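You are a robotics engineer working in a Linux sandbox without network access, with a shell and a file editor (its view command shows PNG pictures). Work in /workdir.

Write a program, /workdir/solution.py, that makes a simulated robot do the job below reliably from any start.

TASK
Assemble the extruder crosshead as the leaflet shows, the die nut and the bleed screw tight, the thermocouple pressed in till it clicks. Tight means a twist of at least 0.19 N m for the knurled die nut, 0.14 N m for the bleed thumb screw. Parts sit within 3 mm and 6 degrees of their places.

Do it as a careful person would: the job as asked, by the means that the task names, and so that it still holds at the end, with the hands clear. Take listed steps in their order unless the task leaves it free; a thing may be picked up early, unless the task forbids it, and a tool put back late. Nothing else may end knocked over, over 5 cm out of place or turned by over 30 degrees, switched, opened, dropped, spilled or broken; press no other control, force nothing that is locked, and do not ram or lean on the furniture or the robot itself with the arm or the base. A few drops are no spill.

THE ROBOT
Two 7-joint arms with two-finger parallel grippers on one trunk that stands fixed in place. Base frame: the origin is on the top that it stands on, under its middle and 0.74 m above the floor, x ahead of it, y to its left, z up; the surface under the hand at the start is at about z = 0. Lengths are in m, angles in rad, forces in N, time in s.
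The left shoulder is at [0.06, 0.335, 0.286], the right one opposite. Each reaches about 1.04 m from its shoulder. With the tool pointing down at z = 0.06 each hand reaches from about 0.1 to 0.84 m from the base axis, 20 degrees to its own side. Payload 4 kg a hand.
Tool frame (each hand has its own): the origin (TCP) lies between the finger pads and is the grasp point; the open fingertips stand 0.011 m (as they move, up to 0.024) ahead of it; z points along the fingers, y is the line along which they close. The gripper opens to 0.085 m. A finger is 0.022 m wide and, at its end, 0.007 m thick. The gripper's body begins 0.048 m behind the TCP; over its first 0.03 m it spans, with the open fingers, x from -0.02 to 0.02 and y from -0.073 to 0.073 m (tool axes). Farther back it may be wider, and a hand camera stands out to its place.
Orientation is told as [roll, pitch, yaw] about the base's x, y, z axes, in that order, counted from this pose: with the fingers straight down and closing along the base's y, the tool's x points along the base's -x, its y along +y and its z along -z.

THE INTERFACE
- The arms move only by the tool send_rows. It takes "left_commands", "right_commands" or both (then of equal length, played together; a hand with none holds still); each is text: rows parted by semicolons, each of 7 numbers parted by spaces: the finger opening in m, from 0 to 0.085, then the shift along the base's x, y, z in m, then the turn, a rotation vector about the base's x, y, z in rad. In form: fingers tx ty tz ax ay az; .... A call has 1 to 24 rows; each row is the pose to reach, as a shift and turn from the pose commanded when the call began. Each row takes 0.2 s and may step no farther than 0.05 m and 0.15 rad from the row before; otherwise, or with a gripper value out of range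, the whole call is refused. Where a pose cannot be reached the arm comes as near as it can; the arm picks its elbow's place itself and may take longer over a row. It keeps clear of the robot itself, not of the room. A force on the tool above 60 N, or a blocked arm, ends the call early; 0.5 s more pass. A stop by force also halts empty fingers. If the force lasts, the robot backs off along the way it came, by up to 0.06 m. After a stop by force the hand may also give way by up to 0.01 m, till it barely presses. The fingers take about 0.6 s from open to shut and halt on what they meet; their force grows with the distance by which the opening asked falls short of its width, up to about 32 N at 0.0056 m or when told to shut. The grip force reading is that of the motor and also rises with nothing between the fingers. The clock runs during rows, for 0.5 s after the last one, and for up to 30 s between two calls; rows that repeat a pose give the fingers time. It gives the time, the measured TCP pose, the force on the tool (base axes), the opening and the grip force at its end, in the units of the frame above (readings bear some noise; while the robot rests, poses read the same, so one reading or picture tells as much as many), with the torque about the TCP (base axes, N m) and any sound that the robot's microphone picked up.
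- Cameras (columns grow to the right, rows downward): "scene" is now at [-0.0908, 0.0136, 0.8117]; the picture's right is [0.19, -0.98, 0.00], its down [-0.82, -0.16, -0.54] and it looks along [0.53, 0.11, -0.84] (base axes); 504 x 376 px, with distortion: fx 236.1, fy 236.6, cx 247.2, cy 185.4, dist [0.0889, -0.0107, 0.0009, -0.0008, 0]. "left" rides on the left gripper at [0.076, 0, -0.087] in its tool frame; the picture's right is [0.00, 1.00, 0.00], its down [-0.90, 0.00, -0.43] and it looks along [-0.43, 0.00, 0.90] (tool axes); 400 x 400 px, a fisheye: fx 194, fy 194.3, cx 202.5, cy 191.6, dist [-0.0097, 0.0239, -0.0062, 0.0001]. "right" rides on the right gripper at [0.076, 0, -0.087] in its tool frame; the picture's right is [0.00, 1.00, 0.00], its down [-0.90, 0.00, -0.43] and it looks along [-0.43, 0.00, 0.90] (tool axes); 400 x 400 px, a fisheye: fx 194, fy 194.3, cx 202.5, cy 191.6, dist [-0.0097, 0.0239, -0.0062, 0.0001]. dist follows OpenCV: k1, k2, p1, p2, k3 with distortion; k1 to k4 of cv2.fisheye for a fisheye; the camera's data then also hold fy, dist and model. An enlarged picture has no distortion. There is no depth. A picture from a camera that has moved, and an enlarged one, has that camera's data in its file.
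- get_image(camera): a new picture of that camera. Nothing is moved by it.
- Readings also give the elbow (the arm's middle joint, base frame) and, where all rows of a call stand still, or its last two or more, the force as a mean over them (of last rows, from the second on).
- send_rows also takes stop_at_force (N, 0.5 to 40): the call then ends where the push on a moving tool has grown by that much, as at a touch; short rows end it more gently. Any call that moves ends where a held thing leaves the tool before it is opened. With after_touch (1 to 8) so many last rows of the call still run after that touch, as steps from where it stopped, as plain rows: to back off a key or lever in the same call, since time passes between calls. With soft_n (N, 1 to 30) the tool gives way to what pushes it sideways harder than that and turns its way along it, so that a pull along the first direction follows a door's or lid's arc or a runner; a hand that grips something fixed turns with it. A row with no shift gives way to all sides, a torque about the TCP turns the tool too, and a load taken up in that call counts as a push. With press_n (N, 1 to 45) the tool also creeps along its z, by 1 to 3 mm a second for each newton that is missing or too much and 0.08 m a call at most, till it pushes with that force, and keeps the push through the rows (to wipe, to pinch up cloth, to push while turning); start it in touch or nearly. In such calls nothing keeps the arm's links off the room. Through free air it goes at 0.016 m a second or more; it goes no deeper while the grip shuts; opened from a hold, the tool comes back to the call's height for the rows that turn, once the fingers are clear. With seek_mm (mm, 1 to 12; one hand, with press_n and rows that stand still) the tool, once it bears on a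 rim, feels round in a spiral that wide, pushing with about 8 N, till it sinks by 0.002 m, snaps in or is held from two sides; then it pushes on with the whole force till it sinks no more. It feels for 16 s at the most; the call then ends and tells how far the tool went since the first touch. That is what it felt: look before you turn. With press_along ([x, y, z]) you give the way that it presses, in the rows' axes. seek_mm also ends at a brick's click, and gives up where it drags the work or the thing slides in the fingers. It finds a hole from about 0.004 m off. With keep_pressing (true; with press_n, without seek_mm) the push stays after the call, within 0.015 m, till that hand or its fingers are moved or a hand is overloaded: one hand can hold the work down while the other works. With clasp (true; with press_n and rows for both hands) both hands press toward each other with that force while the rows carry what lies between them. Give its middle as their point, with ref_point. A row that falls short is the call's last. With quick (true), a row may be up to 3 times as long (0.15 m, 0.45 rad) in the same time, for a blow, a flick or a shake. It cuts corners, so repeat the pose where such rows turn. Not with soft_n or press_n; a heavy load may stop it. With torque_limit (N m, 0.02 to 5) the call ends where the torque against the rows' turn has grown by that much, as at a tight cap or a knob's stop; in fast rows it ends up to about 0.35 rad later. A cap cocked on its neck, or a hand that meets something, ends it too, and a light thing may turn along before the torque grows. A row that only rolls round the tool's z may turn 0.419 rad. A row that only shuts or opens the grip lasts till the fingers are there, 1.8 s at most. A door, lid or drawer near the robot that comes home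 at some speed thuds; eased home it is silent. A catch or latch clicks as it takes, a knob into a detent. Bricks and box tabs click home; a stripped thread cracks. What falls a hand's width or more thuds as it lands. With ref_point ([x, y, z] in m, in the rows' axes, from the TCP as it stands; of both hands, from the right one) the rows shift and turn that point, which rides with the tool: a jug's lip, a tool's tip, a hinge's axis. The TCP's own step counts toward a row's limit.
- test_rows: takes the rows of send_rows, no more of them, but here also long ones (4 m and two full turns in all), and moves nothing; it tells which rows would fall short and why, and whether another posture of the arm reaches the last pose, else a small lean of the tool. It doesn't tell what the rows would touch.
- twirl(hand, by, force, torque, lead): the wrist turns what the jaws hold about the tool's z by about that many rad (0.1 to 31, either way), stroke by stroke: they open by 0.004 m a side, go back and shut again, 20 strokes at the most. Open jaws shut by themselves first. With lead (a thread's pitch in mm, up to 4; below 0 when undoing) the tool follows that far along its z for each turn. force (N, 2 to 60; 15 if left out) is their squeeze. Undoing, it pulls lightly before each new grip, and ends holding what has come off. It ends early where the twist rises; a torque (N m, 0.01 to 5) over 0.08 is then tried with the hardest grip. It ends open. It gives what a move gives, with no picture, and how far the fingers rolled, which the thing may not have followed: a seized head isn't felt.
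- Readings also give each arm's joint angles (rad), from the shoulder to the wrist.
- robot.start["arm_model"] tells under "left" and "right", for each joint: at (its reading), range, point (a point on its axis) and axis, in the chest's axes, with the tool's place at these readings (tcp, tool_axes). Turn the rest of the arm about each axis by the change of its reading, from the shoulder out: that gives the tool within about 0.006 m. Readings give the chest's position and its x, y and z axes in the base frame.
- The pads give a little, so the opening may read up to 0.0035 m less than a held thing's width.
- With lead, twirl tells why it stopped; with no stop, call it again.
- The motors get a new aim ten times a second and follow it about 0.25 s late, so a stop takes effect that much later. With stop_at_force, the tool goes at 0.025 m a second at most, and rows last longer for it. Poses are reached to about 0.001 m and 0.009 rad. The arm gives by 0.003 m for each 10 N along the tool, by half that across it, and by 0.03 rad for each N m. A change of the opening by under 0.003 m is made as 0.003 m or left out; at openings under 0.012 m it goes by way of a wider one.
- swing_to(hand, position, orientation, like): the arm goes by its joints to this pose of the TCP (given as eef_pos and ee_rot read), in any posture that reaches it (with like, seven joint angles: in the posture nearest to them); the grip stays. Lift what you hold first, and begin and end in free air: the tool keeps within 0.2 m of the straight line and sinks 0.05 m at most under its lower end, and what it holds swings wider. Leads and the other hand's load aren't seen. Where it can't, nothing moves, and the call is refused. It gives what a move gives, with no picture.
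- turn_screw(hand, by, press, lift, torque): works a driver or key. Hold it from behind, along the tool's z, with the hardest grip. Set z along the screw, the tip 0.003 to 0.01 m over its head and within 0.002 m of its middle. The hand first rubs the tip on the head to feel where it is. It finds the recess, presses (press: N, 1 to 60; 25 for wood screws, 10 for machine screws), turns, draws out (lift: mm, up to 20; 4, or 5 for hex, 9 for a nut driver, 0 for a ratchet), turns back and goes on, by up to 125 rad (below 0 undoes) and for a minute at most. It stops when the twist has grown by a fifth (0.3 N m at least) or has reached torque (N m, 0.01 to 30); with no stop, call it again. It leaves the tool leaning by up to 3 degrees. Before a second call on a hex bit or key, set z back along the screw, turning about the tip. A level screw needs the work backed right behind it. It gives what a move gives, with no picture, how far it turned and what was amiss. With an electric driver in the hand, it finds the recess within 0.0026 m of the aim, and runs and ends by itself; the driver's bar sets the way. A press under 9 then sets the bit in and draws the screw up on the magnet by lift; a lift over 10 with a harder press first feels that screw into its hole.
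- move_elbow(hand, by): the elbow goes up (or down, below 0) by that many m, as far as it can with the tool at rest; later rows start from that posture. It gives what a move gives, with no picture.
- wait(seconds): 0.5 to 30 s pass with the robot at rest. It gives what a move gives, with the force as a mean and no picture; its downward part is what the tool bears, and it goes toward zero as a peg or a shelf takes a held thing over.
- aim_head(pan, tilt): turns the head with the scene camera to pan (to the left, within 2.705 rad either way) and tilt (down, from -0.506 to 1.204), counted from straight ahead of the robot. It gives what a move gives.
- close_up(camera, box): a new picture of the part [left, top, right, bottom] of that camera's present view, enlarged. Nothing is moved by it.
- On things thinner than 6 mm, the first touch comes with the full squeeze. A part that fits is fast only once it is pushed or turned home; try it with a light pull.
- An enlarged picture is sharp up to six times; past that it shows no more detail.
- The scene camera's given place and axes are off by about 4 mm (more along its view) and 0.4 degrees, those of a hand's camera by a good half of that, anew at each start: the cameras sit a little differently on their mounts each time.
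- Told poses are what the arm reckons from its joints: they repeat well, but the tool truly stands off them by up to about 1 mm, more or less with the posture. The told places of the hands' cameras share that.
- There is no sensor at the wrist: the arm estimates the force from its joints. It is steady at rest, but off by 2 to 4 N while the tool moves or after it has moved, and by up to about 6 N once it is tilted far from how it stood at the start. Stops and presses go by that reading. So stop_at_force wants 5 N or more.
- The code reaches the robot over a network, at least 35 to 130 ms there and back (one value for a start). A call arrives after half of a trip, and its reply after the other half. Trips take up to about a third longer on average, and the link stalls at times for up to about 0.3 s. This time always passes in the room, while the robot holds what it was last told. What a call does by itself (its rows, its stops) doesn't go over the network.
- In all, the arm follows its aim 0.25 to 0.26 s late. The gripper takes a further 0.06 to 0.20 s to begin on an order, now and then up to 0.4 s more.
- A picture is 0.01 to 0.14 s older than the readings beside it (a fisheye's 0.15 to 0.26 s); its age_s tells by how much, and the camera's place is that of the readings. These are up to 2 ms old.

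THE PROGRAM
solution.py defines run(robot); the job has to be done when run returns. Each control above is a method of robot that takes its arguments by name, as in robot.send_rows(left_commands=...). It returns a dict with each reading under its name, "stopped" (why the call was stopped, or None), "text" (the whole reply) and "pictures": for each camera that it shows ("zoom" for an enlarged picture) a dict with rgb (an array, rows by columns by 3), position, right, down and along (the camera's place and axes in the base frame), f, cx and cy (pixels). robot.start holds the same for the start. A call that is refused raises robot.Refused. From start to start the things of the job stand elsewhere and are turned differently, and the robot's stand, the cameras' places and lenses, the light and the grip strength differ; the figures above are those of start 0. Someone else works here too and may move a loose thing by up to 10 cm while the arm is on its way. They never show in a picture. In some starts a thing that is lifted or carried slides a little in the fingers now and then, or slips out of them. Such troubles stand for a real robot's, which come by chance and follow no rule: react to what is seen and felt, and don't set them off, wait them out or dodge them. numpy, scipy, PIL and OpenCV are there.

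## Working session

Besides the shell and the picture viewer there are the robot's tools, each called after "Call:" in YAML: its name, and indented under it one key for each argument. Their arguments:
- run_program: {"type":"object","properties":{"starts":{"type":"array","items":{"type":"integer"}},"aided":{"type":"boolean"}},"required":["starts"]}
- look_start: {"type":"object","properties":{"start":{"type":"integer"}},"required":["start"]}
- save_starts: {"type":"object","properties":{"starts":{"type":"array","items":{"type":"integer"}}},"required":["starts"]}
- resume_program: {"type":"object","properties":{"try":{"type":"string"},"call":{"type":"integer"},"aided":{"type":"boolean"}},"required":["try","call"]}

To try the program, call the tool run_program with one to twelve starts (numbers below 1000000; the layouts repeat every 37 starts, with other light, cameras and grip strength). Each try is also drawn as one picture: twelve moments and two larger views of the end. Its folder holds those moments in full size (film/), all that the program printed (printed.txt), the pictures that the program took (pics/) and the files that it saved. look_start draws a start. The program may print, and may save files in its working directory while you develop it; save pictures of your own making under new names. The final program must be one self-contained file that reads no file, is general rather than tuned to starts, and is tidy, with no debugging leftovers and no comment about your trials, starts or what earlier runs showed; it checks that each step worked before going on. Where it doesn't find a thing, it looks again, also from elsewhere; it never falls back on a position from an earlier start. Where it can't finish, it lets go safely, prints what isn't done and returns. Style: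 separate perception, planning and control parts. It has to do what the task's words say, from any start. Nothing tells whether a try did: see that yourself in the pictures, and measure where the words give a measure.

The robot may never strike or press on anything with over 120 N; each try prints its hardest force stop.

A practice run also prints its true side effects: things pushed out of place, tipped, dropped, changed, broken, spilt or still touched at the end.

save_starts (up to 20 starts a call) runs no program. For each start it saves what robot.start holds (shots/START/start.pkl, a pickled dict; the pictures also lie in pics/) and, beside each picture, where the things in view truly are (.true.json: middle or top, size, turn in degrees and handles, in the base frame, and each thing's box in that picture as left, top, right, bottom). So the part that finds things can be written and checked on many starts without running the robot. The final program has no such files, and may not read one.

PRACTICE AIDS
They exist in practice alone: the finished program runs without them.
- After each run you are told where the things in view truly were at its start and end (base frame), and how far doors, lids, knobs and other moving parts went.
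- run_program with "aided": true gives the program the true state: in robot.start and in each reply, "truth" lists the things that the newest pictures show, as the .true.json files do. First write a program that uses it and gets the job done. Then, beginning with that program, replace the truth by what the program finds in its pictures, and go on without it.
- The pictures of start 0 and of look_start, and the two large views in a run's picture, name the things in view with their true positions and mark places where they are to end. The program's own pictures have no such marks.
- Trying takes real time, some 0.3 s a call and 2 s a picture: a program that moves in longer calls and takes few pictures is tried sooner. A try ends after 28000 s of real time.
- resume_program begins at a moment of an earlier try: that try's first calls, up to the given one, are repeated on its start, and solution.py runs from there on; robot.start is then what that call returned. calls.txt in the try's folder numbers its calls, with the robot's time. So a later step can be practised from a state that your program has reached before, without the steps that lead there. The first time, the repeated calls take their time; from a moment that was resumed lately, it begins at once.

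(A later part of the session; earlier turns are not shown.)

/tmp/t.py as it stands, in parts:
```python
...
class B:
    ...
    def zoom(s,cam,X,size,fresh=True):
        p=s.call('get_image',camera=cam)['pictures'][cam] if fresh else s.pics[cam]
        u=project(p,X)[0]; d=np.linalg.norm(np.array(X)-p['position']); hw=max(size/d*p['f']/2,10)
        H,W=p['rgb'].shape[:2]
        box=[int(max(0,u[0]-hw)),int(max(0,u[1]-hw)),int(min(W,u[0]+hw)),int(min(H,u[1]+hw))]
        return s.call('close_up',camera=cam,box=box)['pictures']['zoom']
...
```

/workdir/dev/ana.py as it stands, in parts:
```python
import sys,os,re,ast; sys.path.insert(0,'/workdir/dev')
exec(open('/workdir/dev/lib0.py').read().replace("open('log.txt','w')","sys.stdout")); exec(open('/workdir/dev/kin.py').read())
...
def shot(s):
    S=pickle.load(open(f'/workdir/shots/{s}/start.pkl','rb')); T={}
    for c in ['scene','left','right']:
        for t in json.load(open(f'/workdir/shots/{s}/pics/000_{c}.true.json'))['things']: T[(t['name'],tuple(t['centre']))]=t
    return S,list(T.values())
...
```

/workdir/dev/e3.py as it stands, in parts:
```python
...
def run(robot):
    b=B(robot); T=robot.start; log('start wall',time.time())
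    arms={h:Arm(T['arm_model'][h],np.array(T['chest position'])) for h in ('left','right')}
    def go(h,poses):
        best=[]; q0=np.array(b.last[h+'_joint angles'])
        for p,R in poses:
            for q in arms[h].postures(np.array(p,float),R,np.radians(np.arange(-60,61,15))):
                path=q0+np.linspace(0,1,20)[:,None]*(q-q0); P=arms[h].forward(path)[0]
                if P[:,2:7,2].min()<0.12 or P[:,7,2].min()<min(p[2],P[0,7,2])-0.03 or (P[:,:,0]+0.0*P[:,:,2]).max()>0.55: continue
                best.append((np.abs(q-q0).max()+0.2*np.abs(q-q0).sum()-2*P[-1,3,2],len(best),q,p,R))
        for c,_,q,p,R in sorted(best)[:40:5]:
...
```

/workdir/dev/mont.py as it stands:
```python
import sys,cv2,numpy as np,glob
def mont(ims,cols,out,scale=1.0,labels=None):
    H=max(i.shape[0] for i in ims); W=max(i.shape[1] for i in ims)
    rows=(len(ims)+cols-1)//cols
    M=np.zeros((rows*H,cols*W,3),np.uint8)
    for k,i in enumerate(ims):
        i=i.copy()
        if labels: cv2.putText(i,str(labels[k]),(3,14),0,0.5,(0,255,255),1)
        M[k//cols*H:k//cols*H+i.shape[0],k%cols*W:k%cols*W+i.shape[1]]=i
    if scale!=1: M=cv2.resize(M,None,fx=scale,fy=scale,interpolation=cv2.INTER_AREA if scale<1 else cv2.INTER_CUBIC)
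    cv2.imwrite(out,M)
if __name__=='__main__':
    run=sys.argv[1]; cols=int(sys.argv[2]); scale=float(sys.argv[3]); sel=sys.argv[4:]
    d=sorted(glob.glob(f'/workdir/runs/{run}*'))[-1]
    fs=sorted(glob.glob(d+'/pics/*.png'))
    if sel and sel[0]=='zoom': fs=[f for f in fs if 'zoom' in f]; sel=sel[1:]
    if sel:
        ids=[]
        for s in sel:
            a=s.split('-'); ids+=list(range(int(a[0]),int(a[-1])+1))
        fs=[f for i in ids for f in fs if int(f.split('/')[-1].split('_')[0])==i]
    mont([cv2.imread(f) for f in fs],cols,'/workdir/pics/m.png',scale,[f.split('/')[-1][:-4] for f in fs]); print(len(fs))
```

View /workdir/pics/m.png

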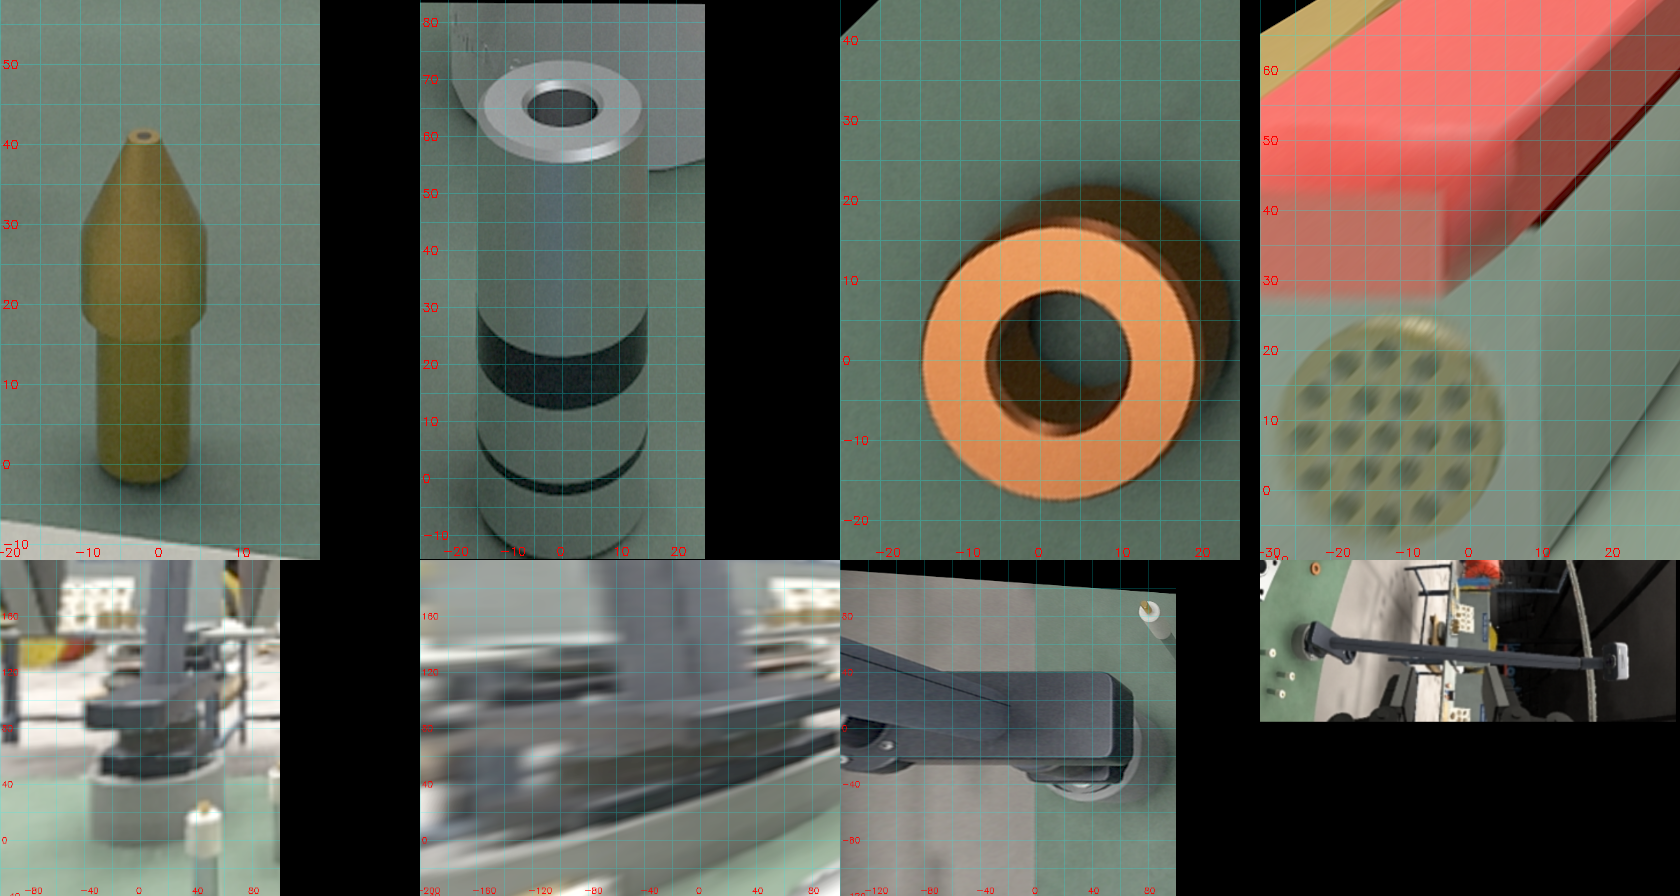

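```bash
mkdir -p /workdir/src && cd /workdir && cat > src/p0_base.py <<'EOF'
"""Assemble the extruder crosshead as its leaflet shows.

The file has five parts: models (the shapes of the parts, the bench and the robot), perception
(finding and measuring those shapes in pictures), planning (grips, postures and clear paths),
control (guarded moves) and the job itself. Lengths are in m unless a name or note says mm.
"""
from dataclasses import dataclass
from functools import lru_cache

import cv2
import numpy as np
from scipy.spatial.transform import Rotation

MM = 0.001
EX, EY, EZ = np.eye(3)
HANDS = ("left", "right")


class Trouble(Exception):
    """A step did not work; the message says what was seen or felt."""


# ======================================================================================
# Geometry
# ======================================================================================

def unit(v):
    v = np.asarray(v, float)
    return v / np.maximum(np.linalg.norm(v, axis=-1, keepdims=True), 1e-12)


def turn(axis, angle):
    """Rotation matrix about a unit axis, or a stack of them for an array of angles."""
    x, y, z = axis
    cross = np.array([[0, -z, y], [z, 0, -x], [-y, x, 0]])
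    angle = np.asarray(angle, float)[..., None, None]
    return np.eye(3) + np.sin(angle) * cross + (1 - np.cos(angle)) * (cross @ cross)


def frame(origin=(0, 0, 0), axes=np.eye(3)):
    pose = np.eye(4)
    pose[:3, :3], pose[:3, 3] = axes, origin
    return pose


def inverse(pose):
    return frame(-pose[:3, 3] @ pose[:3, :3], pose[:3, :3].T)


def placed(pose, points):
    """Points given in a frame, expressed in that frame's parent."""
    return np.asarray(points) @ pose[:3, :3].T + pose[:3, 3]


def local(pose, points):
    """Points given in a frame's parent, expressed in that frame."""
    return (np.asarray(points) - pose[:3, 3]) @ pose[:3, :3]


def shifted(pose, shift):
    return frame(pose[:3, 3] + shift, pose[:3, :3])


def turned(pose, rotation, about):
    return frame(about + rotation @ (pose[:3, 3] - about), rotation @ pose[:3, :3])


def nudged(pose, twist):
    """The pose moved by a small shift and rotation vector, both in its own axes."""
    return pose @ frame(twist[:3], Rotation.from_rotvec(twist[3:]).as_matrix())


def axes_along(z):
    """Some right-handed axes with the given z."""
    z = unit(z)
    x = unit(np.cross(EY if abs(z[1]) < 0.9 else EX, z))
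    return np.c_[x, np.cross(z, x), z]


def angle_between(a, b):
    return float(np.arccos(np.clip(unit(a) @ unit(b), -1, 1)))


def level_distance(a, b):
    return float(np.hypot(a[0] - b[0], a[1] - b[1]))

EOF
cat > src/p1_shapes.py <<'EOF'

# ======================================================================================
# Models: solids
# ======================================================================================

MATERIALS = ("steel", "gunmetal", "black", "hole", "ceramic", "brass", "red", "yellow", "copper",
             "blue", "cream", "paper")


class Block:
    """A box, given by its x, y and z ranges in mm."""

    def __init__(self, x, y, z, material="black", pose=np.eye(4)):
        ranges = np.array([x, y, z], float) * MM
        self.pose = pose @ frame(ranges.mean(1))
        self.half = np.abs(ranges[:, 1] - ranges[:, 0]) / 2
        self.radius = np.linalg.norm(self.half)
        self.material = MATERIALS.index(material)

    def distance(self, points):
        beyond = np.abs(points) - self.half
        return np.linalg.norm(np.maximum(beyond, 0), axis=-1) + np.minimum(beyond.max(-1), 0)

    def hit(self, origins, rays):
        """Range, normal and material where each ray first meets the solid (range inf if it misses)."""
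        step = 1 / np.where(np.abs(rays) < 1e-12, 1e-12, rays)
        enter = -origins * step - self.half * np.abs(step)
        near, far = enter.max(1), (enter + 2 * self.half * np.abs(step)).min(1)
        normals = -np.sign(rays) * (enter == near[:, None])
        ranges = np.where((near <= far) & (far > 0), np.maximum(near, 0), np.inf)
        return ranges, normals, np.full(len(rays), self.material)

    def edges(self, eye, spacing):
        """Points on the edges and the edges' directions there."""
        points, directions = [], []
        for along in range(3):
            count = int(2 * self.half[along] / spacing)
            run = (np.arange(count) + 0.5) * 2 / max(count, 1) - 1
            for corner in ((-1, -1), (-1, 1), (1, -1), (1, 1)):
                points.append(np.roll(np.c_[run, np.tile(corner, (count, 1))], along, 1) * self.half)
                directions.append(np.tile(np.eye(3)[along], (count, 1)))
        return np.vstack(points), np.vstack(directions)

    def skin(self, spacing):
        """Points spread over the surface."""
        steps = [np.linspace(-1, 1, int(np.ceil(2 * h / spacing)) + 1) for h in self.half]
        grid = np.stack(np.meshgrid(*steps), -1).reshape(-1, 3)
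        return grid[np.abs(grid).max(1) == 1] * self.half


class Lathed:
    """A solid of revolution about z. Its outline is a list of (r, z) in mm, running outward along
    the underside, up and back in; a material's name in the list holds for the faces after it."""

    def __init__(self, outline, pose=np.eye(4)):
        corners, materials, material = [], [], "black"
        for item in outline:
            if isinstance(item, str):
                material = item
            else:
                corners.append(item)
                materials.append(MATERIALS.index(material))
        corners = np.array(corners, float) * MM
        middle = (corners[:, 1].min() + corners[:, 1].max()) / 2
        self.pose = pose @ frame((0, 0, middle))
        self.corners = corners - (0, middle)
        self.materials = np.array(materials[1:])
        self.runs = np.diff(self.corners, axis=0)
        self.normals = unit(self.runs)[:, ::-1] * (1, -1)
        self.offsets = (self.normals * self.corners[:-1]).sum(1)
        self.radius = np.linalg.norm(self.corners, axis=1).max()

    def distance(self, points):
        r, z = np.hypot(points[..., 0], points[..., 1])[..., None], points[..., 2:]
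        (r0, z0), (dr, dz) = self.corners[:-1].T, self.runs.T
        share = np.clip(((r - r0) * dr + (z - z0) * dz) / (dr * dr + dz * dz), 0, 1)
        gap = np.hypot(r - r0 - share * dr, z - z0 - share * dz).min(-1)
        crossed = ((z0 > z) != (z0 + dz > z)) & (r < r0 + (z - z0) * dr / np.where(dz == 0, 1, dz))
        return np.where(crossed.sum(-1) % 2, -gap, gap)

    def hit(self, origins, rays):
        (a, b), (r0, z0), (dr, dz) = self.normals.T, self.corners[:-1].T, self.runs.T
        (ox, oy, oz), (dx, dy, dh) = origins.T[..., None], rays.T[..., None]
        height = self.offsets - b * oz
        qa = a * a * (dx * dx + dy * dy) - (b * dh) ** 2
        qb = a * a * (ox * dx + oy * dy) + b * dh * height
        qc = a * a * (ox * ox + oy * oy) - height ** 2
        root = np.sqrt(np.maximum(qb * qb - qa * qc, 0))
        t = (np.stack([root, -root]) - qb) / np.where(np.abs(qa) < 1e-12, 1e-12, qa)
        r, z = np.hypot(ox + t * dx, oy + t * dy), oz + t * dh
        share = ((r - r0) * dr + (z - z0) * dz) / (dr * dr + dz * dz)
        on_face = (t > 0) & (share >= 0) & (share <= 1) & (np.abs(a * r + b * z - self.offsets) < 1e-6)
        t = np.where(on_face, t, np.inf).min(0)
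        face, ranges = t.argmin(1), t.min(1)
        outward = unit((origins + np.minimum(ranges, 10)[:, None] * rays)[:, :2])
        return ranges, np.c_[outward * a[face, None], b[face]], self.materials[face]

    def edges(self, eye, spacing):
        """Points on the rims and on the outline as seen from the eye, and their directions."""
        points, directions = [], []
        for r, z in np.unique(self.corners[self.corners[:, 0] > 0], axis=0):
            angles = np.linspace(0, 2 * np.pi, max(12, int(2 * np.pi * r / spacing)), endpoint=False)
            points.append(np.c_[r * np.cos(angles), r * np.sin(angles), np.full(len(angles), z)])
            directions.append(np.c_[-np.sin(angles), np.cos(angles), 0 * angles])
        aside, bearing = np.hypot(eye[0], eye[1]), np.arctan2(eye[1], eye[0])
        for start, run, (a, b), offset in zip(self.corners, self.runs, self.normals, self.offsets):
            count = int(np.linalg.norm(run) / spacing)
            if count and a * aside > abs(offset - b * eye[2]):
                r, z = (start + (np.arange(count)[:, None] + 0.5) / count * run).T
                for angle in bearing + np.arccos((offset - b * eye[2]) / (a * aside)) * np.array([-1, 1]):
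                    side = np.array([np.cos(angle), np.sin(angle), 0])
                    points.append(r[:, None] * side + z[:, None] * EZ)
                    directions.append(np.tile(unit(run[0] * side + run[1] * EZ), (count, 1)))
        return np.vstack(points), np.vstack(directions)

    def skin(self, spacing):
        rings = [start + share * run for start, run in zip(self.corners, self.runs)
                 for share in np.linspace(0, 1, int(np.ceil(np.linalg.norm(run) / spacing)), endpoint=False)]
        return np.array([(r * np.cos(angle), r * np.sin(angle), z) for r, z in rings
                         for angle in np.linspace(0, 2 * np.pi, max(6, int(7 * r / spacing)), endpoint=False)])


def rod(radius, bottom, top, material="black", at=(0, 0, 0), axes=np.eye(3)):
    """A plain cylinder, in mm."""
    outline = [material, (0, bottom), (radius, bottom), (radius, top), (0, top)]
    return Lathed(outline, frame(np.array(at) * MM, axes))


def spot(radius, at, material="hole", axes=np.eye(3)):
    """A round mark on a face, such as the mouth of a hole, in mm."""
    return Lathed([material, (radius, 0.02), (0, 0.02)], frame(np.array(at) * MM, axes))


class Shape:
    """A rigid union of solids."""

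    def __init__(self, *solids):
        self.solids = solids

    def distance(self, points, within=np.inf):
        """Signed distance of each point from the shape, capped at `within`."""
        gaps = np.full(points.shape[:-1], within)
        for solid in self.solids:
            near = ((points - solid.pose[:3, 3]) ** 2).sum(-1) < (solid.radius + within) ** 2
            if near.any():
                gaps[near] = np.minimum(gaps[near], solid.distance(local(solid.pose, points[near])))
        return gaps

    def hit(self, origins, rays):
        origins = np.broadcast_to(origins, rays.shape)
        ranges, normals, materials = np.full(len(rays), np.inf), np.zeros_like(rays), np.full(len(rays), -1)
        for solid in self.solids:
            toward = solid.pose[:3, 3] - origins
            near = np.flatnonzero((toward ** 2).sum(1) - (toward * rays).sum(1) ** 2 < solid.radius ** 2)
            if len(near):
                t, normal, material = solid.hit(local(solid.pose, origins[near]), rays[near] @ solid.pose[:3, :3])
                first = t < ranges[near]
                near = near[first]
                ranges[near], materials[near] = t[first], material[first]
                normals[near] = normal[first] @ solid.pose[:3, :3].T
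        return ranges, normals, materials

    def edges(self, eye, spacing):
        found = [(solid.pose, *solid.edges(local(solid.pose, eye), spacing)) for solid in self.solids]
        return (np.vstack([placed(pose, points) for pose, points, _ in found]),
                np.vstack([directions @ pose[:3, :3].T for pose, _, directions in found]))

    @lru_cache(maxsize=None)
    def skin(self, spacing):
        return np.vstack([placed(solid.pose, solid.skin(spacing)) for solid in self.solids])


@dataclass(eq=False)
class Body:
    """A shape somewhere in the base frame."""
    shape: Shape
    pose: np.ndarray

    def distance(self, points, within=np.inf):
        return self.shape.distance(local(self.pose, points), within)

    def hides(self, points, eye):
        """Whether the body stands between each point and the eye."""
        points, eye = local(self.pose, points), local(self.pose, eye)
        rays = unit(eye - points)
        return self.shape.hit(points + 0.4 * MM * rays, rays)[0] < np.linalg.norm(eye - points, axis=1) - 0.02

EOF
cat > src/p2_view.py <<'EOF'

# ======================================================================================
# Perception: pictures and edge fitting
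# ======================================================================================

class View:
    """One picture with its camera's lens and place; `mount` corrects the told place."""

    def __init__(self, picture, mount=np.eye(4)):
        self.rgb = np.asarray(picture["rgb"])
        self.told = frame(picture["position"], np.c_[picture["right"], picture["down"], picture["along"]])
        self.told[:3, :3] = Rotation.from_matrix(self.told[:3, :3]).as_matrix()
        self.focal = np.array([picture["f"], picture.get("fy", picture["f"])])
        self.centre = np.array([picture["cx"], picture["cy"]])
        self.model, self.dist = picture.get("model"), picture.get("dist")
        self.size = np.array(self.rgb.shape[1::-1])
        self.smooth = cv2.GaussianBlur(self.rgb.astype(np.float32), (0, 0), 0.8)
        self.pose = self.told @ mount

    @property
    def eye(self):
        return self.pose[:3, 3]

    def project(self, points, pose=None):
        """Pixels of base-frame points; those outside the lens's field land far off the picture."""
        seen = local(self.pose if pose is None else pose, points)
        aside = np.maximum(np.hypot(seen[..., 0], seen[..., 1]), 1e-12)
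        angle = np.arctan2(aside, seen[..., 2])
        if self.model == "fisheye":
            out = angle * np.polyval([*self.dist[::-1], 1], angle ** 2)
        else:
            out = np.tan(np.minimum(angle, 1.3))
            if self.model == "radial":
                out = out * (1 + self.dist[0] * out ** 2 + self.dist[1] * out ** 4)
        out = np.where(angle < (1.08 if self.model else 1.3), out, 10)
        return seen[..., :2] * (out / aside)[..., None] * self.focal + self.centre

    def shows(self, pixels, border=2):
        return ((pixels >= border) & (pixels <= self.size - 1 - border)).all(-1)

    def pixel_size(self, point):
        return np.linalg.norm(point - self.eye) / self.focal[0]


def sample(image, pixels):
    """Values of an image at a two-dimensional array of pixel places."""
    return cv2.remap(image, pixels.astype(np.float32), None, cv2.INTER_LINEAR, borderMode=cv2.BORDER_REPLICATE)


class Outline:
    """The edges of a body that one view can see, and the picture's contrast across them."""

    def __init__(self, view, body, screens, reach):
        grain = view.pixel_size(body.pose[:3, 3])
        points, directions = body.shape.edges(local(body.pose, view.eye), max(4 * grain, 0.8 * MM))
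        self.reach = max(2.5, reach / grain)
        world = placed(body.pose, points)
        keep = np.flatnonzero(view.shows(view.project(world), 4))
        for screen in (body, *screens):
            keep = keep[~screen.hides(world[keep], view.eye)]
        self.view, self.body, self.points, self.grain = view, body, points[keep], grain
        self.pixels = view.project(world[keep])
        along = unit(view.project(placed(body.pose, self.points + 1e-4 * directions[keep])) - self.pixels)
        self.normals = along[:, ::-1] * (1, -1)
        self.steps = np.arange(-np.ceil(self.reach) - 2, np.ceil(self.reach) + 2.1, 0.5)
        self.contrast = np.zeros((len(keep), len(self.steps)))
        if len(keep):
            across = self.pixels[:, None] + self.steps[:, None] * self.normals[:, None]
            colours = np.sqrt(sum(sample(view.smooth, across + k * along[:, None]) for k in (-1.5, 0, 1.5)) / 3 + 8)
            self.contrast[:, 1:-1] = np.linalg.norm(colours[:, 2:] - colours[:, :-2], axis=2)

    def matches(self):
        """For each point, the offset in pixels to the likeliest edge, and a weight for it."""
        before, here, after = self.contrast[:, :-2], self.contrast[:, 1:-1], self.contrast[:, 2:]
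        steps, rows = self.steps[1:-1], np.arange(len(here))
        peak = (here >= before) & (here > after) & (np.abs(steps) <= self.reach)
        strength = peak * here ** 2 / (here ** 2 + 0.35 ** 2)
        best = (strength * np.exp(-(steps / self.reach) ** 2)).argmax(1)
        a, b, c = before[rows, best], here[rows, best], after[rows, best]
        return steps[best] + 0.25 * (c - a) / np.maximum(2 * b - a - c, 1e-6), strength[rows, best]

    def support(self):
        """The share of the points that lie on an edge of the picture."""
        offsets, weights = self.matches()
        return float(np.mean((np.abs(offsets) < 1.3) & (weights > 0.2))) if len(offsets) else 0.0


def fit_edges(arrange, spread, screens=(), reaches=(2 * MM, 1 * MM, 0.5 * MM, 0.3 * MM)):
    """Least-squares fit of models to the edges in pictures.

    `arrange(x)` gives a list of (view, camera pose, body) for the unknowns x, which start at zero
    and are expected within `spread`. Returns x and the share of the edges that were found."""
    spread = np.asarray(spread, float)
    x = np.zeros(len(spread))

    def outlines(reach):
        for view, pose, _ in arrange(x):
            view.pose = pose
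        return [Outline(view, body, screens, reach) for view, _, body in arrange(x)]

    def across(lines, x):
        return np.concatenate([((view.project(placed(body.pose, line.points), pose) - line.pixels)
                                * line.normals).sum(1) for line, (view, pose, body) in zip(lines, arrange(x))])

    for reach in reaches:
        lines = outlines(reach)
        offsets, weights = map(np.concatenate, zip(*(line.matches() for line in lines)))
        scale = np.concatenate([np.full(len(line.points), max(0.5, line.reach / 4)) for line in lines])
        slopes = np.stack([across(lines, x + 0.01 * step) for step in np.diag(spread)], 1) / 0.01
        change = np.zeros(len(x))
        for _ in range(6):
            trust = 0.1 * weights / (scale ** 2 + (offsets - slopes @ change) ** 2) / (
                1 + ((offsets - slopes @ change) / (3 * scale)) ** 2)
            change = np.linalg.solve(slopes.T * trust @ slopes + np.eye(len(x)), slopes.T * trust @ offsets - x / spread)
        x = x + change * spread
    lines = outlines(0)
    return x, float(np.average([line.support() for line in lines], weights=[len(line.points) + 1e-9 for line in lines]))

EOF
cat > dev/dv.py <<'EOF'
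import sys,os,re,glob,json,pickle,time; sys.path.insert(0,'/workdir/dev')
for _f in sorted(glob.glob('/workdir/src/p*.py')): exec(compile(open(_f).read(),_f,'exec'))
from mont import mont
np.set_printoptions(precision=4,suppress=True,linewidth=170)
def rundir(run): 
    g=glob.glob(f'/workdir/runs/{run}')+sorted(glob.glob(f'/workdir/runs/{run}*')); return g[0]
def load(run,n):
    f=glob.glob(f'{rundir(run)}/pics/{n:03d}_*.png' if not isinstance(n,str) else f'{rundir(run)}/pics/{n}.png')[0]
    p=json.load(open(f[:-4]+'.json')); p={k:(np.array(v) if isinstance(v,list) else v) for k,v in p.items()}
    p['rgb']=np.ascontiguousarray(cv2.imread(f)[...,::-1]); return p
def zooms(run): return sorted(int(f.split('/')[-1].split('_')[0]) for f in glob.glob(f'{rundir(run)}/pics/*zoom.png'))
def shot(s):
    S=pickle.load(open(f'/workdir/shots/{s}/start.pkl','rb')); T={}
    for c in ['scene','left','right']:
        for t in json.load(open(f'/workdir/shots/{s}/pics/000_{c}.true.json'))['things']: T[(t['name'],tuple(t['centre']))]=t
    return S,list(T.values())
def overlay(view,bodies,screens=(),scale=1,gamma=0.7,crop=None):
    im=(255*(view.rgb[...,::-1]/255.)**gamma).astype(np.uint8); im=cv2.resize(im,None,fx=scale,fy=scale,interpolation=cv2.INTER_CUBIC); allp=[]
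    for b in bodies:
        o=Outline(view,b,screens,0); off,w=o.matches()
        for p,f,k in zip(o.pixels,off,w):
            q=(p+0.5)*scale-0.5; allp.append(q); cv2.circle(im,(int(q[0]*16),int(q[1]*16)),12,(0,255,0) if abs(f)<1.3 and k>0.2 else (0,0,255),-1,cv2.LINE_AA,4)
    if crop and allp:
        a=np.array(allp); lo=np.maximum(a.min(0)-15,0).astype(int); hi=(a.max(0)+15).astype(int); im=im[lo[1]:hi[1],lo[0]:hi[0]]; k=crop/max(im.shape[:2]); im=cv2.resize(im,None,fx=k,fy=k,interpolation=cv2.INTER_AREA)
    return im
def rectify(v,o,u,w,ur,vr,s=8,grid=5,gamma=0.7):
    U,V=np.meshgrid(np.arange(ur[0]*s,ur[1]*s)/s,np.arange(vr[1]*s,vr[0]*s,-1)/s)
    X=np.array(o)+(U[...,None]*np.array(u)+V[...,None]*np.array(w))/1000
    im=cv2.remap(np.ascontiguousarray(v.rgb[...,::-1]),v.project(X).astype(np.float32),None,cv2.INTER_CUBIC)
    im=(255*(im/255.)**gamma).astype(np.uint8); ov=im.copy()
    if grid:
      for a in range(-(-ur[0]//grid)*grid,ur[1],grid):
        x=int((a-ur[0])*s); cv2.line(ov,(x,0),(x,9999),(255,255,0),1)
        if a%(2*grid)==0: [cv2.putText(i,str(a),(x-6,im.shape[0]-4),0,0.4,(0,0,255),1) for i in (im,ov)]
      for a in range(-(-vr[0]//grid)*grid,vr[1],grid):
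        y=int((vr[1]-a)*s); cv2.line(ov,(0,y),(9999,y),(255,255,0),1)
        if a%(2*grid)==0: [cv2.putText(i,str(a),(2,y+4),0,0.4,(0,0,255),1) for i in (im,ov)]
    return cv2.addWeighted(im,0.75,ov,0.25,0)
def dimfit(make,par,free,items,reaches,pose_spread,cams=0):
    """dev: fit model dimensions. items: list of (view, camkey, posekey); pose_spread: {posekey:(pose,spread6)}"""
    pk=list(pose_spread); ck=sorted({c for _,c,_ in items if c is not None}); par=dict(par)
    poses={k:v[0] for k,v in pose_spread.items()}; mounts={c:np.eye(4) for c in ck}; mounts[None]=np.eye(4)
    acc=np.zeros(6*len(pk)+6*len(ck)+len(free))
    sp=np.r_[np.concatenate([pose_spread[k][1] for k in pk]),np.tile([.002]*3+[.004]*3,len(ck)),[2.0]*len(free)]
    for reach in reaches:
        sh=make(par); lines=[]
        for v,c,k in items: v.pose=v.told@mounts[c]; lines.append(Outline(v,Body(sh,poses[k]),getattr(v,'screens',()),reach))
        off,w=map(np.concatenate,zip(*(l.matches() for l in lines))); scale=np.concatenate([np.full(len(l.points),max(.5,l.reach/4)) for l in lines])
        J=np.zeros((len(off),len(sp))); i0=0
        alt=[make({**par,f:par[f]+0.02}) for f in free]
        for l,(v,c,k) in zip(lines,items):
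            s=slice(i0,i0+len(l.points)); i0=s.stop
            if not len(l.points): continue
            def d(pts,P,C): return ((v.project(placed(P,pts),C)-l.pixels)*l.normals).sum(1)
            for j in range(6):
                e=np.zeros(6); a=6*pk.index(k)+j; e[j]=sp[a]*.01; J[s,a]=d(l.points,nudged(poses[k],e),v.pose)/.01
                if c is not None: a=6*len(pk)+6*ck.index(c)+j; e[j]=sp[a]*.01; J[s,a]=d(l.points,poses[k],nudged(v.pose,e))/.01
            from scipy.spatial import cKDTree
            eye=local(poses[k],v.eye); spc=max(4*l.grain,.8*MM)
            for j,a in enumerate(alt):
                p,t=a.edges(eye,spc); i=cKDTree(p).query(l.points)[1]; dd=p[i]-l.points; dd-=t[i]*(dd*t[i]).sum(1)[:,None]
                dd[np.linalg.norm(dd,axis=1)>5e-5]=0
                J[s,len(sp)-len(free)+j]=d(l.points+dd,poses[k],v.pose)/.01
        ch=np.zeros(len(sp))
        for _ in range(8):
            r=off-J@ch; tr=0.1*w/(scale**2+r**2)/(1+(r/(3*scale))**2); H=J.T*tr@J+np.eye(len(sp)); ch=np.linalg.solve(H,J.T*tr@off-acc/sp)
        ch*=sp; acc+=ch
        for i,k in enumerate(pk): poses[k]=nudged(poses[k],ch[6*i:6*i+6])
        for i,c in enumerate(ck): mounts[c]=nudged(mounts[c],ch[6*len(pk)+6*i:][:6])
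        for i,f in enumerate(free): par[f]+=ch[len(sp)-len(free)+i]
    sd=np.sqrt(np.diag(np.linalg.inv(H)))*sp
    print('rms px',np.sqrt(np.median(r[w>.5]**2)),' '.join('%s=%.2f(%.2f)'%(f,par[f],sd[len(sp)-len(free)+i]) for i,f in enumerate(free)))
    for v,c,k in items: v.pose=v.told@mounts[c]
    return par,poses,mounts
EOF
cat > /tmp/a.py <<'EOF'
exec(open('/workdir/dev/dv.py').read())
def make(p):
    g=type('G',(),p)
    return Shape(Block((g.px0,g.px1),(-g.py,g.py),(0,g.pz),'blue'),Block((-g.b,g.b),(-g.b,g.b),(g.pz,g.bz),'steel'),
      Block((g.ix,-g.b),(-g.iy,g.iy),(g.pz,g.iz),'steel'),Block((g.b,g.ex),(-g.ey,g.ey),(g.pz,g.ez),'steel'),
      Lathed(['steel',(g.br,g.bz),(g.br,g.tz-g.c1),(g.br2,g.tz),(g.bi2,g.tz),(g.bi,g.tz-g.c2),'hole',(g.bi,g.bz+.1),(0,g.bz+.1)]),
      *[spot(g.hr,(x*g.h,y*g.h,g.bz)) for x in (-1,1) for y in (-1,1)],spot(g.tr,(g.tx,0,g.iz)),spot(g.sr,(g.sx,0,g.ez)),
      Block((g.lx-g.lw,g.lx+g.lw),(-g.ll,g.ll),(g.iz,g.iz+.02),'hole'),
      rod(g.fr,g.fx,g.ix,'steel',(0,0,g.fz),turn(EY,np.pi/2)),
      *[rod(g.nr,g.pz,g.nz,'steel',(x,y*g.ny,0)) for x in (g.nx0,g.nx1) for y in (-1,1)])
par=dict(px0=-138,px1=105,py=58,pz=8,b=48,bz=60,ix=-130,iy=28,iz=52,ex=99,ey=18,ez=47,br=21.5,br2=20.5,tz=76,c1=1,c2=1.,bi2=16.5,bi=15.5,hr=6.6,h=35,tr=3.3,tx=-70,sr=4.2,sx=80,lx=-106,lw=4.5,ll=20.5,fr=31,fx=-140,fz=36,nr=5.5,nz=12,ny=45,nx0=-125,nx1=92)
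par={k:float(v) for k,v in par.items()}
items=[]
for run in ['008_start5','008_start42','008_start79']:
    for n in zooms(run)[:15]: items.append((View(load(run,n)),run,run))
P=frame([.26,-.059,0],turn(EZ,-np.pi/2))
ps={r:(P,[.005,.005,1e-5,1e-5,1e-5,.02]) for r in {i[1] for i in items}}
par,poses,mounts=dimfit(make,par,list(par),items,[.005,.005,.004,.003,.002,.001,.001,.0005,.0005,.0003],ps)
for r in poses: print(r,poses[r][:3,3],mounts[r][:3,3],Rotation.from_matrix(mounts[r][:3,:3]).as_rotvec())
pickle.dump((par,poses,mounts),open('/tmp/xh.pkl','wb'))
mont([overlay(v,[Body(make(par),poses[k])]) for v,c,k in items[30:45] if 1][3:],4,'/workdir/pics/m.png')
EOF
time python3 /tmp/a.py
```

```text
rms px 0.5808815556103324 px0=-135.96(0.46) px1=106.77(0.37) py=57.27(0.20) pz=3.27(0.24) b=48.01(0.16) bz=58.58(0.08) ix=-130.24(0.43) iy=26.57(0.11) iz=54.68(0.10) ex=101.51(0.33) ey=16.35(0.09) ez=47.99(0.13) br=20.22(0.08) br2=19.22(0.08) tz=72.93(0.10) c1=0.83(0.10) c2=3.16(0.20) bi2=15.99(0.07) bi=15.55(0.09) hr=5.40(0.06) h=35.39(0.13) tr=6.27(0.16) tx=-69.91(0.46) sr=6.41(0.11) sx=77.72(0.35) lx=-105.56(0.35) lw=4.49(0.03) ll=19.02(0.11) fr=29.72(0.13) fx=-139.90(0.47) fz=34.98(0.18) nr=4.81(0.05) nz=8.54(0.28) ny=44.73(0.16) nx0=-126.52(0.44) nx1=93.41(0.34)
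008_start79 [ 0.2593 -0.0594  0.    ] [-0.0005 -0.0006 -0.0005] [ 0.0045 -0.0024  0.0002]
008_start5 [ 0.2579 -0.0598 -0.    ] [-0.0008  0.0009  0.0005] [ 0.0092 -0.0013 -0.0006]
008_start42 [ 0.2595 -0.0591  0.    ] [-0.0001 -0.0009  0.0016] [0.0056 0.0015 0.0008]
real	1m51.797s
user	1m53.674s
sys	0m0.405s
```

```bash
cd /workdir && cat > /tmp/b.py <<'EOF'
exec(open('/workdir/dev/dv.py').read())
P=frame([.26,-.059,0],turn(EZ,-np.pi/2))
run='008_start79'; V=[View(load(run,n)) for n in zooms(run)]
def tri(V,X0,r):
    A=np.zeros((3,3)); b=np.zeros(3); n=0; R=[]
    for v in V:
        u=v.project(X0)
        if not v.shows(u,15): continue
        g=v.smooth.mean(2); h=int(2.2*r/v.pixel_size(X0))+25; x0,y0=np.maximum(u-h,0).astype(int); c=g[y0:int(u[1]+h),x0:int(u[0]+h)]
        m=(c<0.6*np.percentile(c,70)).astype(np.uint8); k,l,st,ce=cv2.connectedComponentsWithStats(m)
        ex=np.pi*(r/v.pixel_size(X0))**2
        ok=[i for i in range(1,k) if 0.45*ex<st[i,4]<1.5*ex and st[i,0]>0 and st[i,1]>0 and st[i,0]+st[i,2]<m.shape[1] and st[i,1]+st[i,3]<m.shape[0]]
        if not ok: continue
        i=min(ok,key=lambda i:np.linalg.norm(ce[i]+[x0,y0]-u)); d=unit(v.pose[:3,:3]@np.r_[(ce[i]+[x0,y0]-v.centre)/v.focal,1]); M=np.eye(3)-np.outer(d,d); A+=M; b+=M@v.eye; n+=1
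    return n,(local(P,np.linalg.solve(A,b))*1000).round(1)
for X,r in [((35,35,60),6.6),((-35,35,60),6.6),((35,-35,60),6.6),((-35,-35,60),6.6),((-70,0,55),3.3),((80,0,45),4.2),((0,0,76),15.5)]:
    print(X,tri(V[:15],placed(P,np.array(X)*MM),r*MM))
for X,r in [((x,-35,28),6.6) for x in (-222,-270,-318,-366)]+[((-222,13,28),4.2),((-270,13,28),6.3),((-318,13,28),3.3)]:
    try: print(X,tri(V[15:18],placed(P,np.array(X)*MM),r*MM))
    except Exception as e: print(X,e)
EOF
time python3 /tmp/b.py
```

```text
(35, 35, 60) (9, array([35.6, 24.6, 65.7]))
(-35, 35, 60) (6, array([-34. ,  23.7,  65.4]))
(35, -35, 60) (5, array([ 34.8, -46.1,  65.1]))
(-35, -35, 60) (5, array([-34. , -45.6,  65.5]))
(-70, 0, 55) (4, array([-67.2,  -8.9,  62.4]))
(80, 0, 45) (4, array([81.4, -9.1, 55.9]))
(0, 0, 76) (5, array([ 0.8, -7.3, 75.8]))
(-222, -35, 28) (3, array([-213. ,  -42.1,   23.3]))
(-270, -35, 28) (3, array([-260.9,  -42. ,   23.4]))
(-318, -35, 28) (3, array([-308.8,  -41.9,   23.5]))
(-366, -35, 28) (3, array([-356.7,  -41.9,   23.6]))
(-222, 13, 28) (3, array([-212.9,    5.8,   23.2]))
(-270, 13, 28) (3, array([-260.8,    5.8,   23.1]))
(-318, 13, 28) (3, array([-308.8,    5.9,   23.3]))
real	0m1.054s
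user	0m1.068s
sys	0m0.144s
```

```bash
cd /workdir && sed -i 's/bz=60,ix=-130,iy=28,iz=52,ex=99,ey=18,ez=47,br=21.5,br2=20.5,tz=76/bz=66,ix=-128,iy=27,iz=62,ex=98,ey=18,ez=55,br=21.5,br2=20.5,tz=80/; s/tx=-70/tx=-68/; s/lx=-106/lx=-104/; s/px0=-138,px1=105,py=58,pz=8/px0=-136,px1=106,py=58,pz=7/; s/P=frame(\[.26,-.059,0\]/P=frame([.25,-.0595,0]/; s/\[.005,.005,.004,.003,.002,.001,.001,.0005,.0005,.0003\]/[.003,.003,.002,.001,.001,.0005,.0003]/; s/fz=36/fz=38/' /tmp/a.py && python3 -m cProfile -o /tmp/prof /tmp/a.py && python3 -c "
import pstats; pstats.Stats('/tmp/prof').sort_stats('tottime').print_stats(6)" | tail -12
```

```text
rms px 0.41623156920478205 px0=-136.18(0.22) px1=105.14(0.19) py=58.20(0.10) pz=8.09(0.11) b=48.44(0.07) bz=65.84(0.04) ix=-129.04(0.20) iy=27.29(0.04) iz=62.04(0.04) ex=100.62(0.16) ey=18.22(0.03) ez=55.86(0.04) br=21.15(0.04) br2=21.08(0.04) tz=80.53(0.06) c1=0.08(0.06) c2=-0.13(0.07) bi2=15.54(0.04) bi=15.48(0.03) hr=6.41(0.02) h=35.27(0.06) tr=3.12(0.05) tx=-68.55(0.12) sr=4.26(0.03) sx=82.56(0.14) lx=-104.87(0.16) lw=4.38(0.02) ll=20.47(0.05) fr=29.72(0.06) fx=-141.22(0.22) fz=40.22(0.08) nr=5.63(0.04) nz=9.72(0.14) ny=46.00(0.08) nx0=-124.75(0.22) nx1=96.18(0.17)
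008_start5 [ 0.2497 -0.0612 -0.    ] [-0.0013 -0.0014 -0.0029] [-0.0041  0.0011 -0.0045]
008_start42 [ 0.249 -0.059 -0.   ] [ 0.0021 -0.0006 -0.0008] [-0.0013 -0.0016  0.0077]
008_start79 [ 0.2488 -0.0596  0.    ] [-0.0027  0.0002 -0.003 ] [ 0.      0.0002 -0.0017]
   Ordered by: internal time
   List reduced from 2283 to 6 due to restriction <6>

   ncalls  tottime  percall  cumtime  percall filename:lineno(function)
        1   13.040   13.040  125.332  125.332 <string>:39(dimfit)
   140040   11.382    0.000   50.458    0.000 /workdir/src/p1_shapes.py:98(edges)
    58350    7.365    0.000   48.536    0.001 /workdir/src/p1_shapes.py:33(edges)
```

View /workdir/pics/m.png

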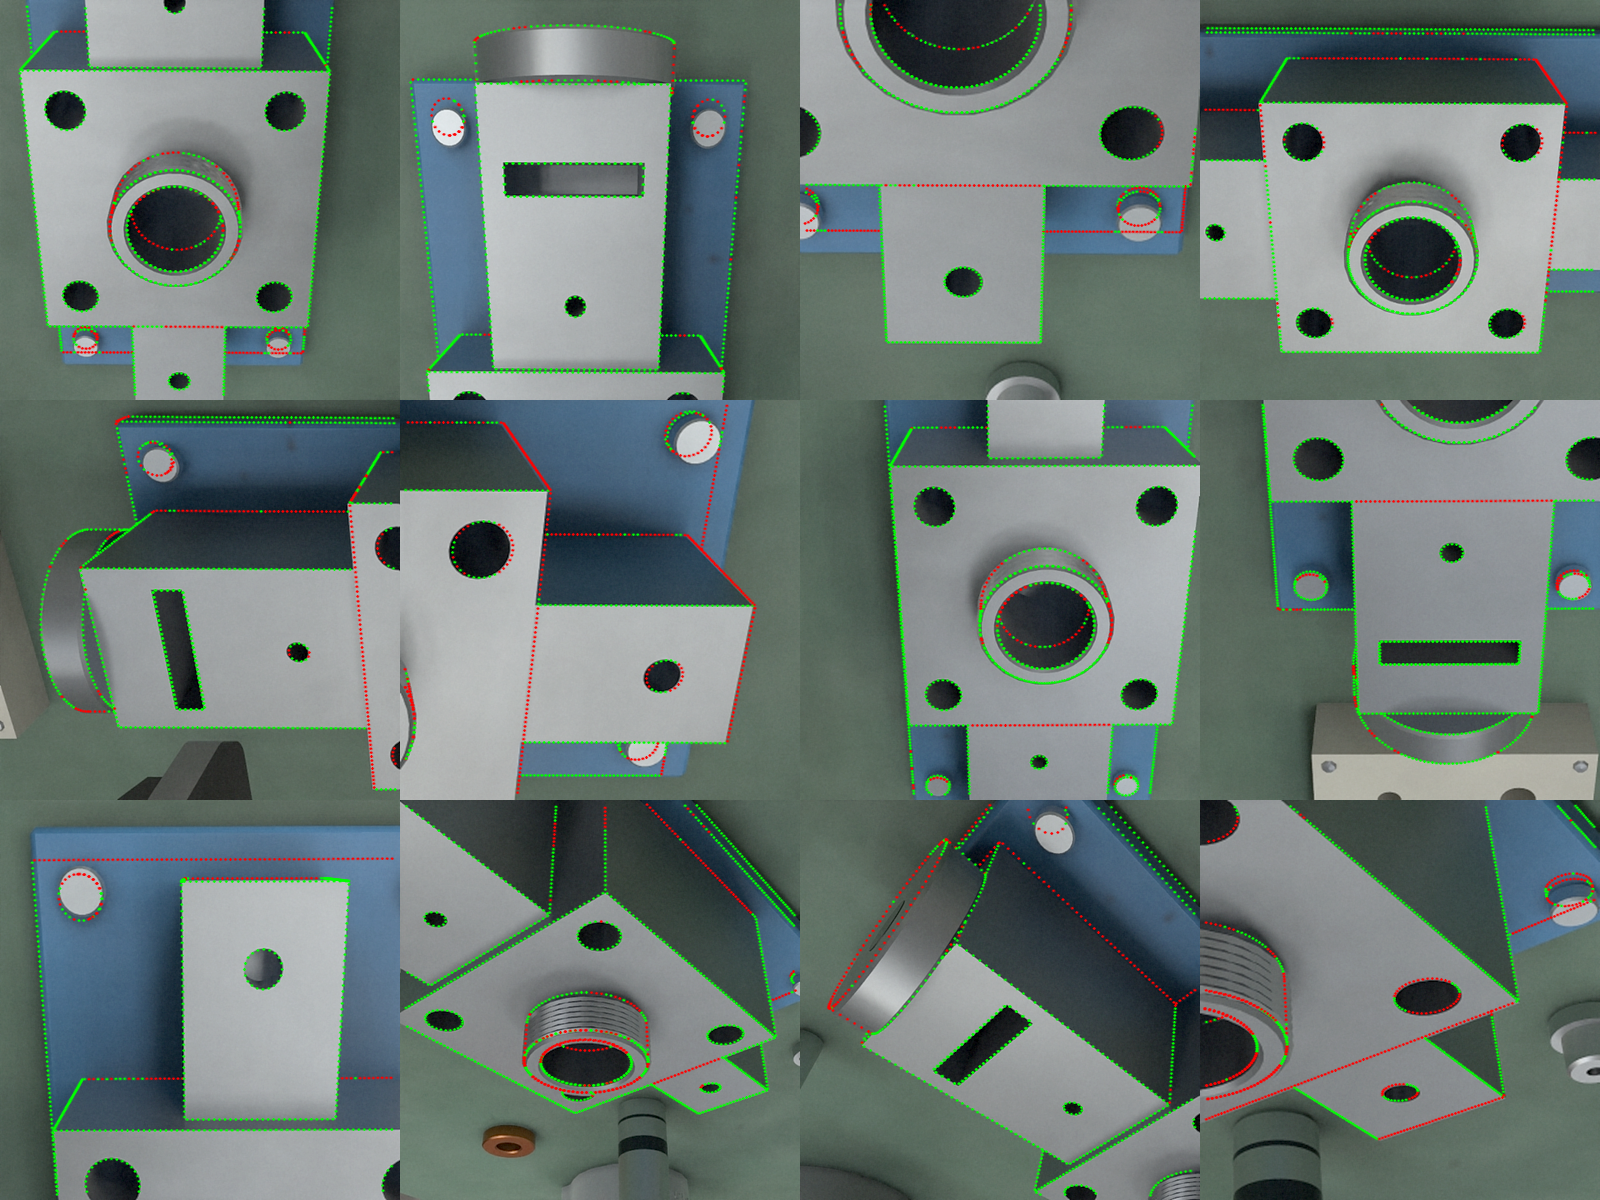

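```bash
cd /workdir && cat > /tmp/c.py <<'EOF'
exec(open('/tmp/a.py').read().split('par=dict')[0])
par,poses,mounts=pickle.load(open('/tmp/xh.pkl','rb'))
par.update(b=48,h=35,px1=111,pz=9,tz=82,bi=15.4,bi2=17,c2=1.5,br=21.5,br2=20.7,c1=1,nz=13.5,nx1=98,ix=-128,tx=-68,sx=82,lx=-104,fx=-140,ex=100)
items=[]
for run in ['008_start5','008_start42','008_start79']:
    for i,n in enumerate(zooms(run)[:15]): items.append((View(load(run,n),mounts[run]),run,run))
ps={r:(poses[r],[.005,.005,1e-5,1e-5,1e-5,.02]) for r in poses}
free=[k for k in par if k not in('h','b')]
par,poses,mounts=dimfit(make,par,free,items,[.002,.001,.0005,.0003],ps)
for r in poses: print(r,poses[r][:3,3],mounts[r][:3,3],Rotation.from_matrix(mounts[r][:3,:3]).as_rotvec())
pickle.dump((par,poses,mounts),open('/tmp/xh2.pkl','wb'))
def rack(p):
    g=type('G',(),p)
    return Shape(Block((g.x0,g.x1),(g.y0,g.y1),(0,g.z),'cream'),*[spot(g.hr,(g.hx-48*i,g.ya,g.z)) for i in range(4)],spot(g.sr,(g.hx,g.yb,g.z)),spot(g.gr,(g.hx-48,g.yb,g.z)),spot(g.tr,(g.hx-96,g.yb,g.z)),Block((g.hx-144-g.lw,g.hx-144+g.lw),(g.yb-g.ll,g.yb+g.ll),(g.z,g.z+.02),'hole'))
rp=dict(x0=-381.,x1=-189.,y0=-60.,y1=44.,z=24.,hr=6.6,hx=-213.,ya=-32.,yb=16.,sr=4.4,gr=6.3,tr=3.3,lw=4.5,ll=20.5)
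it=[(View(load(r,n),mounts[r]),None,r) for r in poses for n in zooms(r)[15:18]]
for v,_,r in it: v.told=v.pose
rp,_,_=dimfit(rack,rp,list(rp),it,[.003,.002,.001,.0005],{r:(poses[r],[1e-5]*6) for r in poses})
mont([overlay(v,[Body(make(par),poses[k])]) for v,c,k in items[30:45]][3::4]+[overlay(v,[Body(rack(rp),poses[k])]) for v,c,k in it[:1]],4,'/workdir/pics/m.png')
EOF
time python3 /tmp/c.py
```

```text
rms px 0.4086253651534642 px0=-135.01(0.06) px1=111.91(0.04) py=57.67(0.02) pz=8.07(0.06) bz=65.55(0.04) ix=-127.98(0.04) iy=27.04(0.02) iz=61.76(0.04) ex=99.71(0.03) ey=18.05(0.02) ez=55.63(0.04) br=21.25(0.02) br2=20.21(0.02) tz=81.59(0.05) c1=0.91(0.05) c2=1.53(0.07) bi2=16.22(0.02) bi=15.44(0.03) hr=6.34(0.01) tr=3.09(0.04) tx=-67.95(0.07) sr=4.20(0.03) sx=81.83(0.06) lx=-103.99(0.03) lw=4.34(0.02) ll=20.28(0.04) fr=29.43(0.05) fx=-140.01(0.05) fz=40.09(0.08) nr=5.42(0.03) nz=14.49(0.09) ny=44.99(0.04) nx0=-123.86(0.12) nx1=96.82(0.05)
008_start5 [ 0.2498 -0.0612 -0.    ] [-0.0012 -0.0012 -0.0005] [-0.0028  0.0006 -0.0032]
008_start42 [ 0.2491 -0.059  -0.    ] [ 0.0018 -0.0009  0.0015] [-0.0018 -0.0006  0.0062]
008_start79 [ 0.2488 -0.0595  0.    ] [-0.0025  0.0002 -0.0007] [ 0.0004 -0.0001 -0.0016]
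rms px 0.3871066537255641 x0=-380.62(0.14) x1=-188.63(0.06) y0=-59.10(0.08) y1=45.19(0.08) z=23.89(0.09) hr=6.29(0.10) hx=-212.48(0.08) ya=-30.71(0.15) yb=17.18(0.14) sr=4.12(0.18) gr=6.12(0.19) tr=2.95(0.21) lw=4.35(0.09) ll=20.36(0.26)
real	0m45.798s
user	0m47.133s
sys	0m0.185s
```

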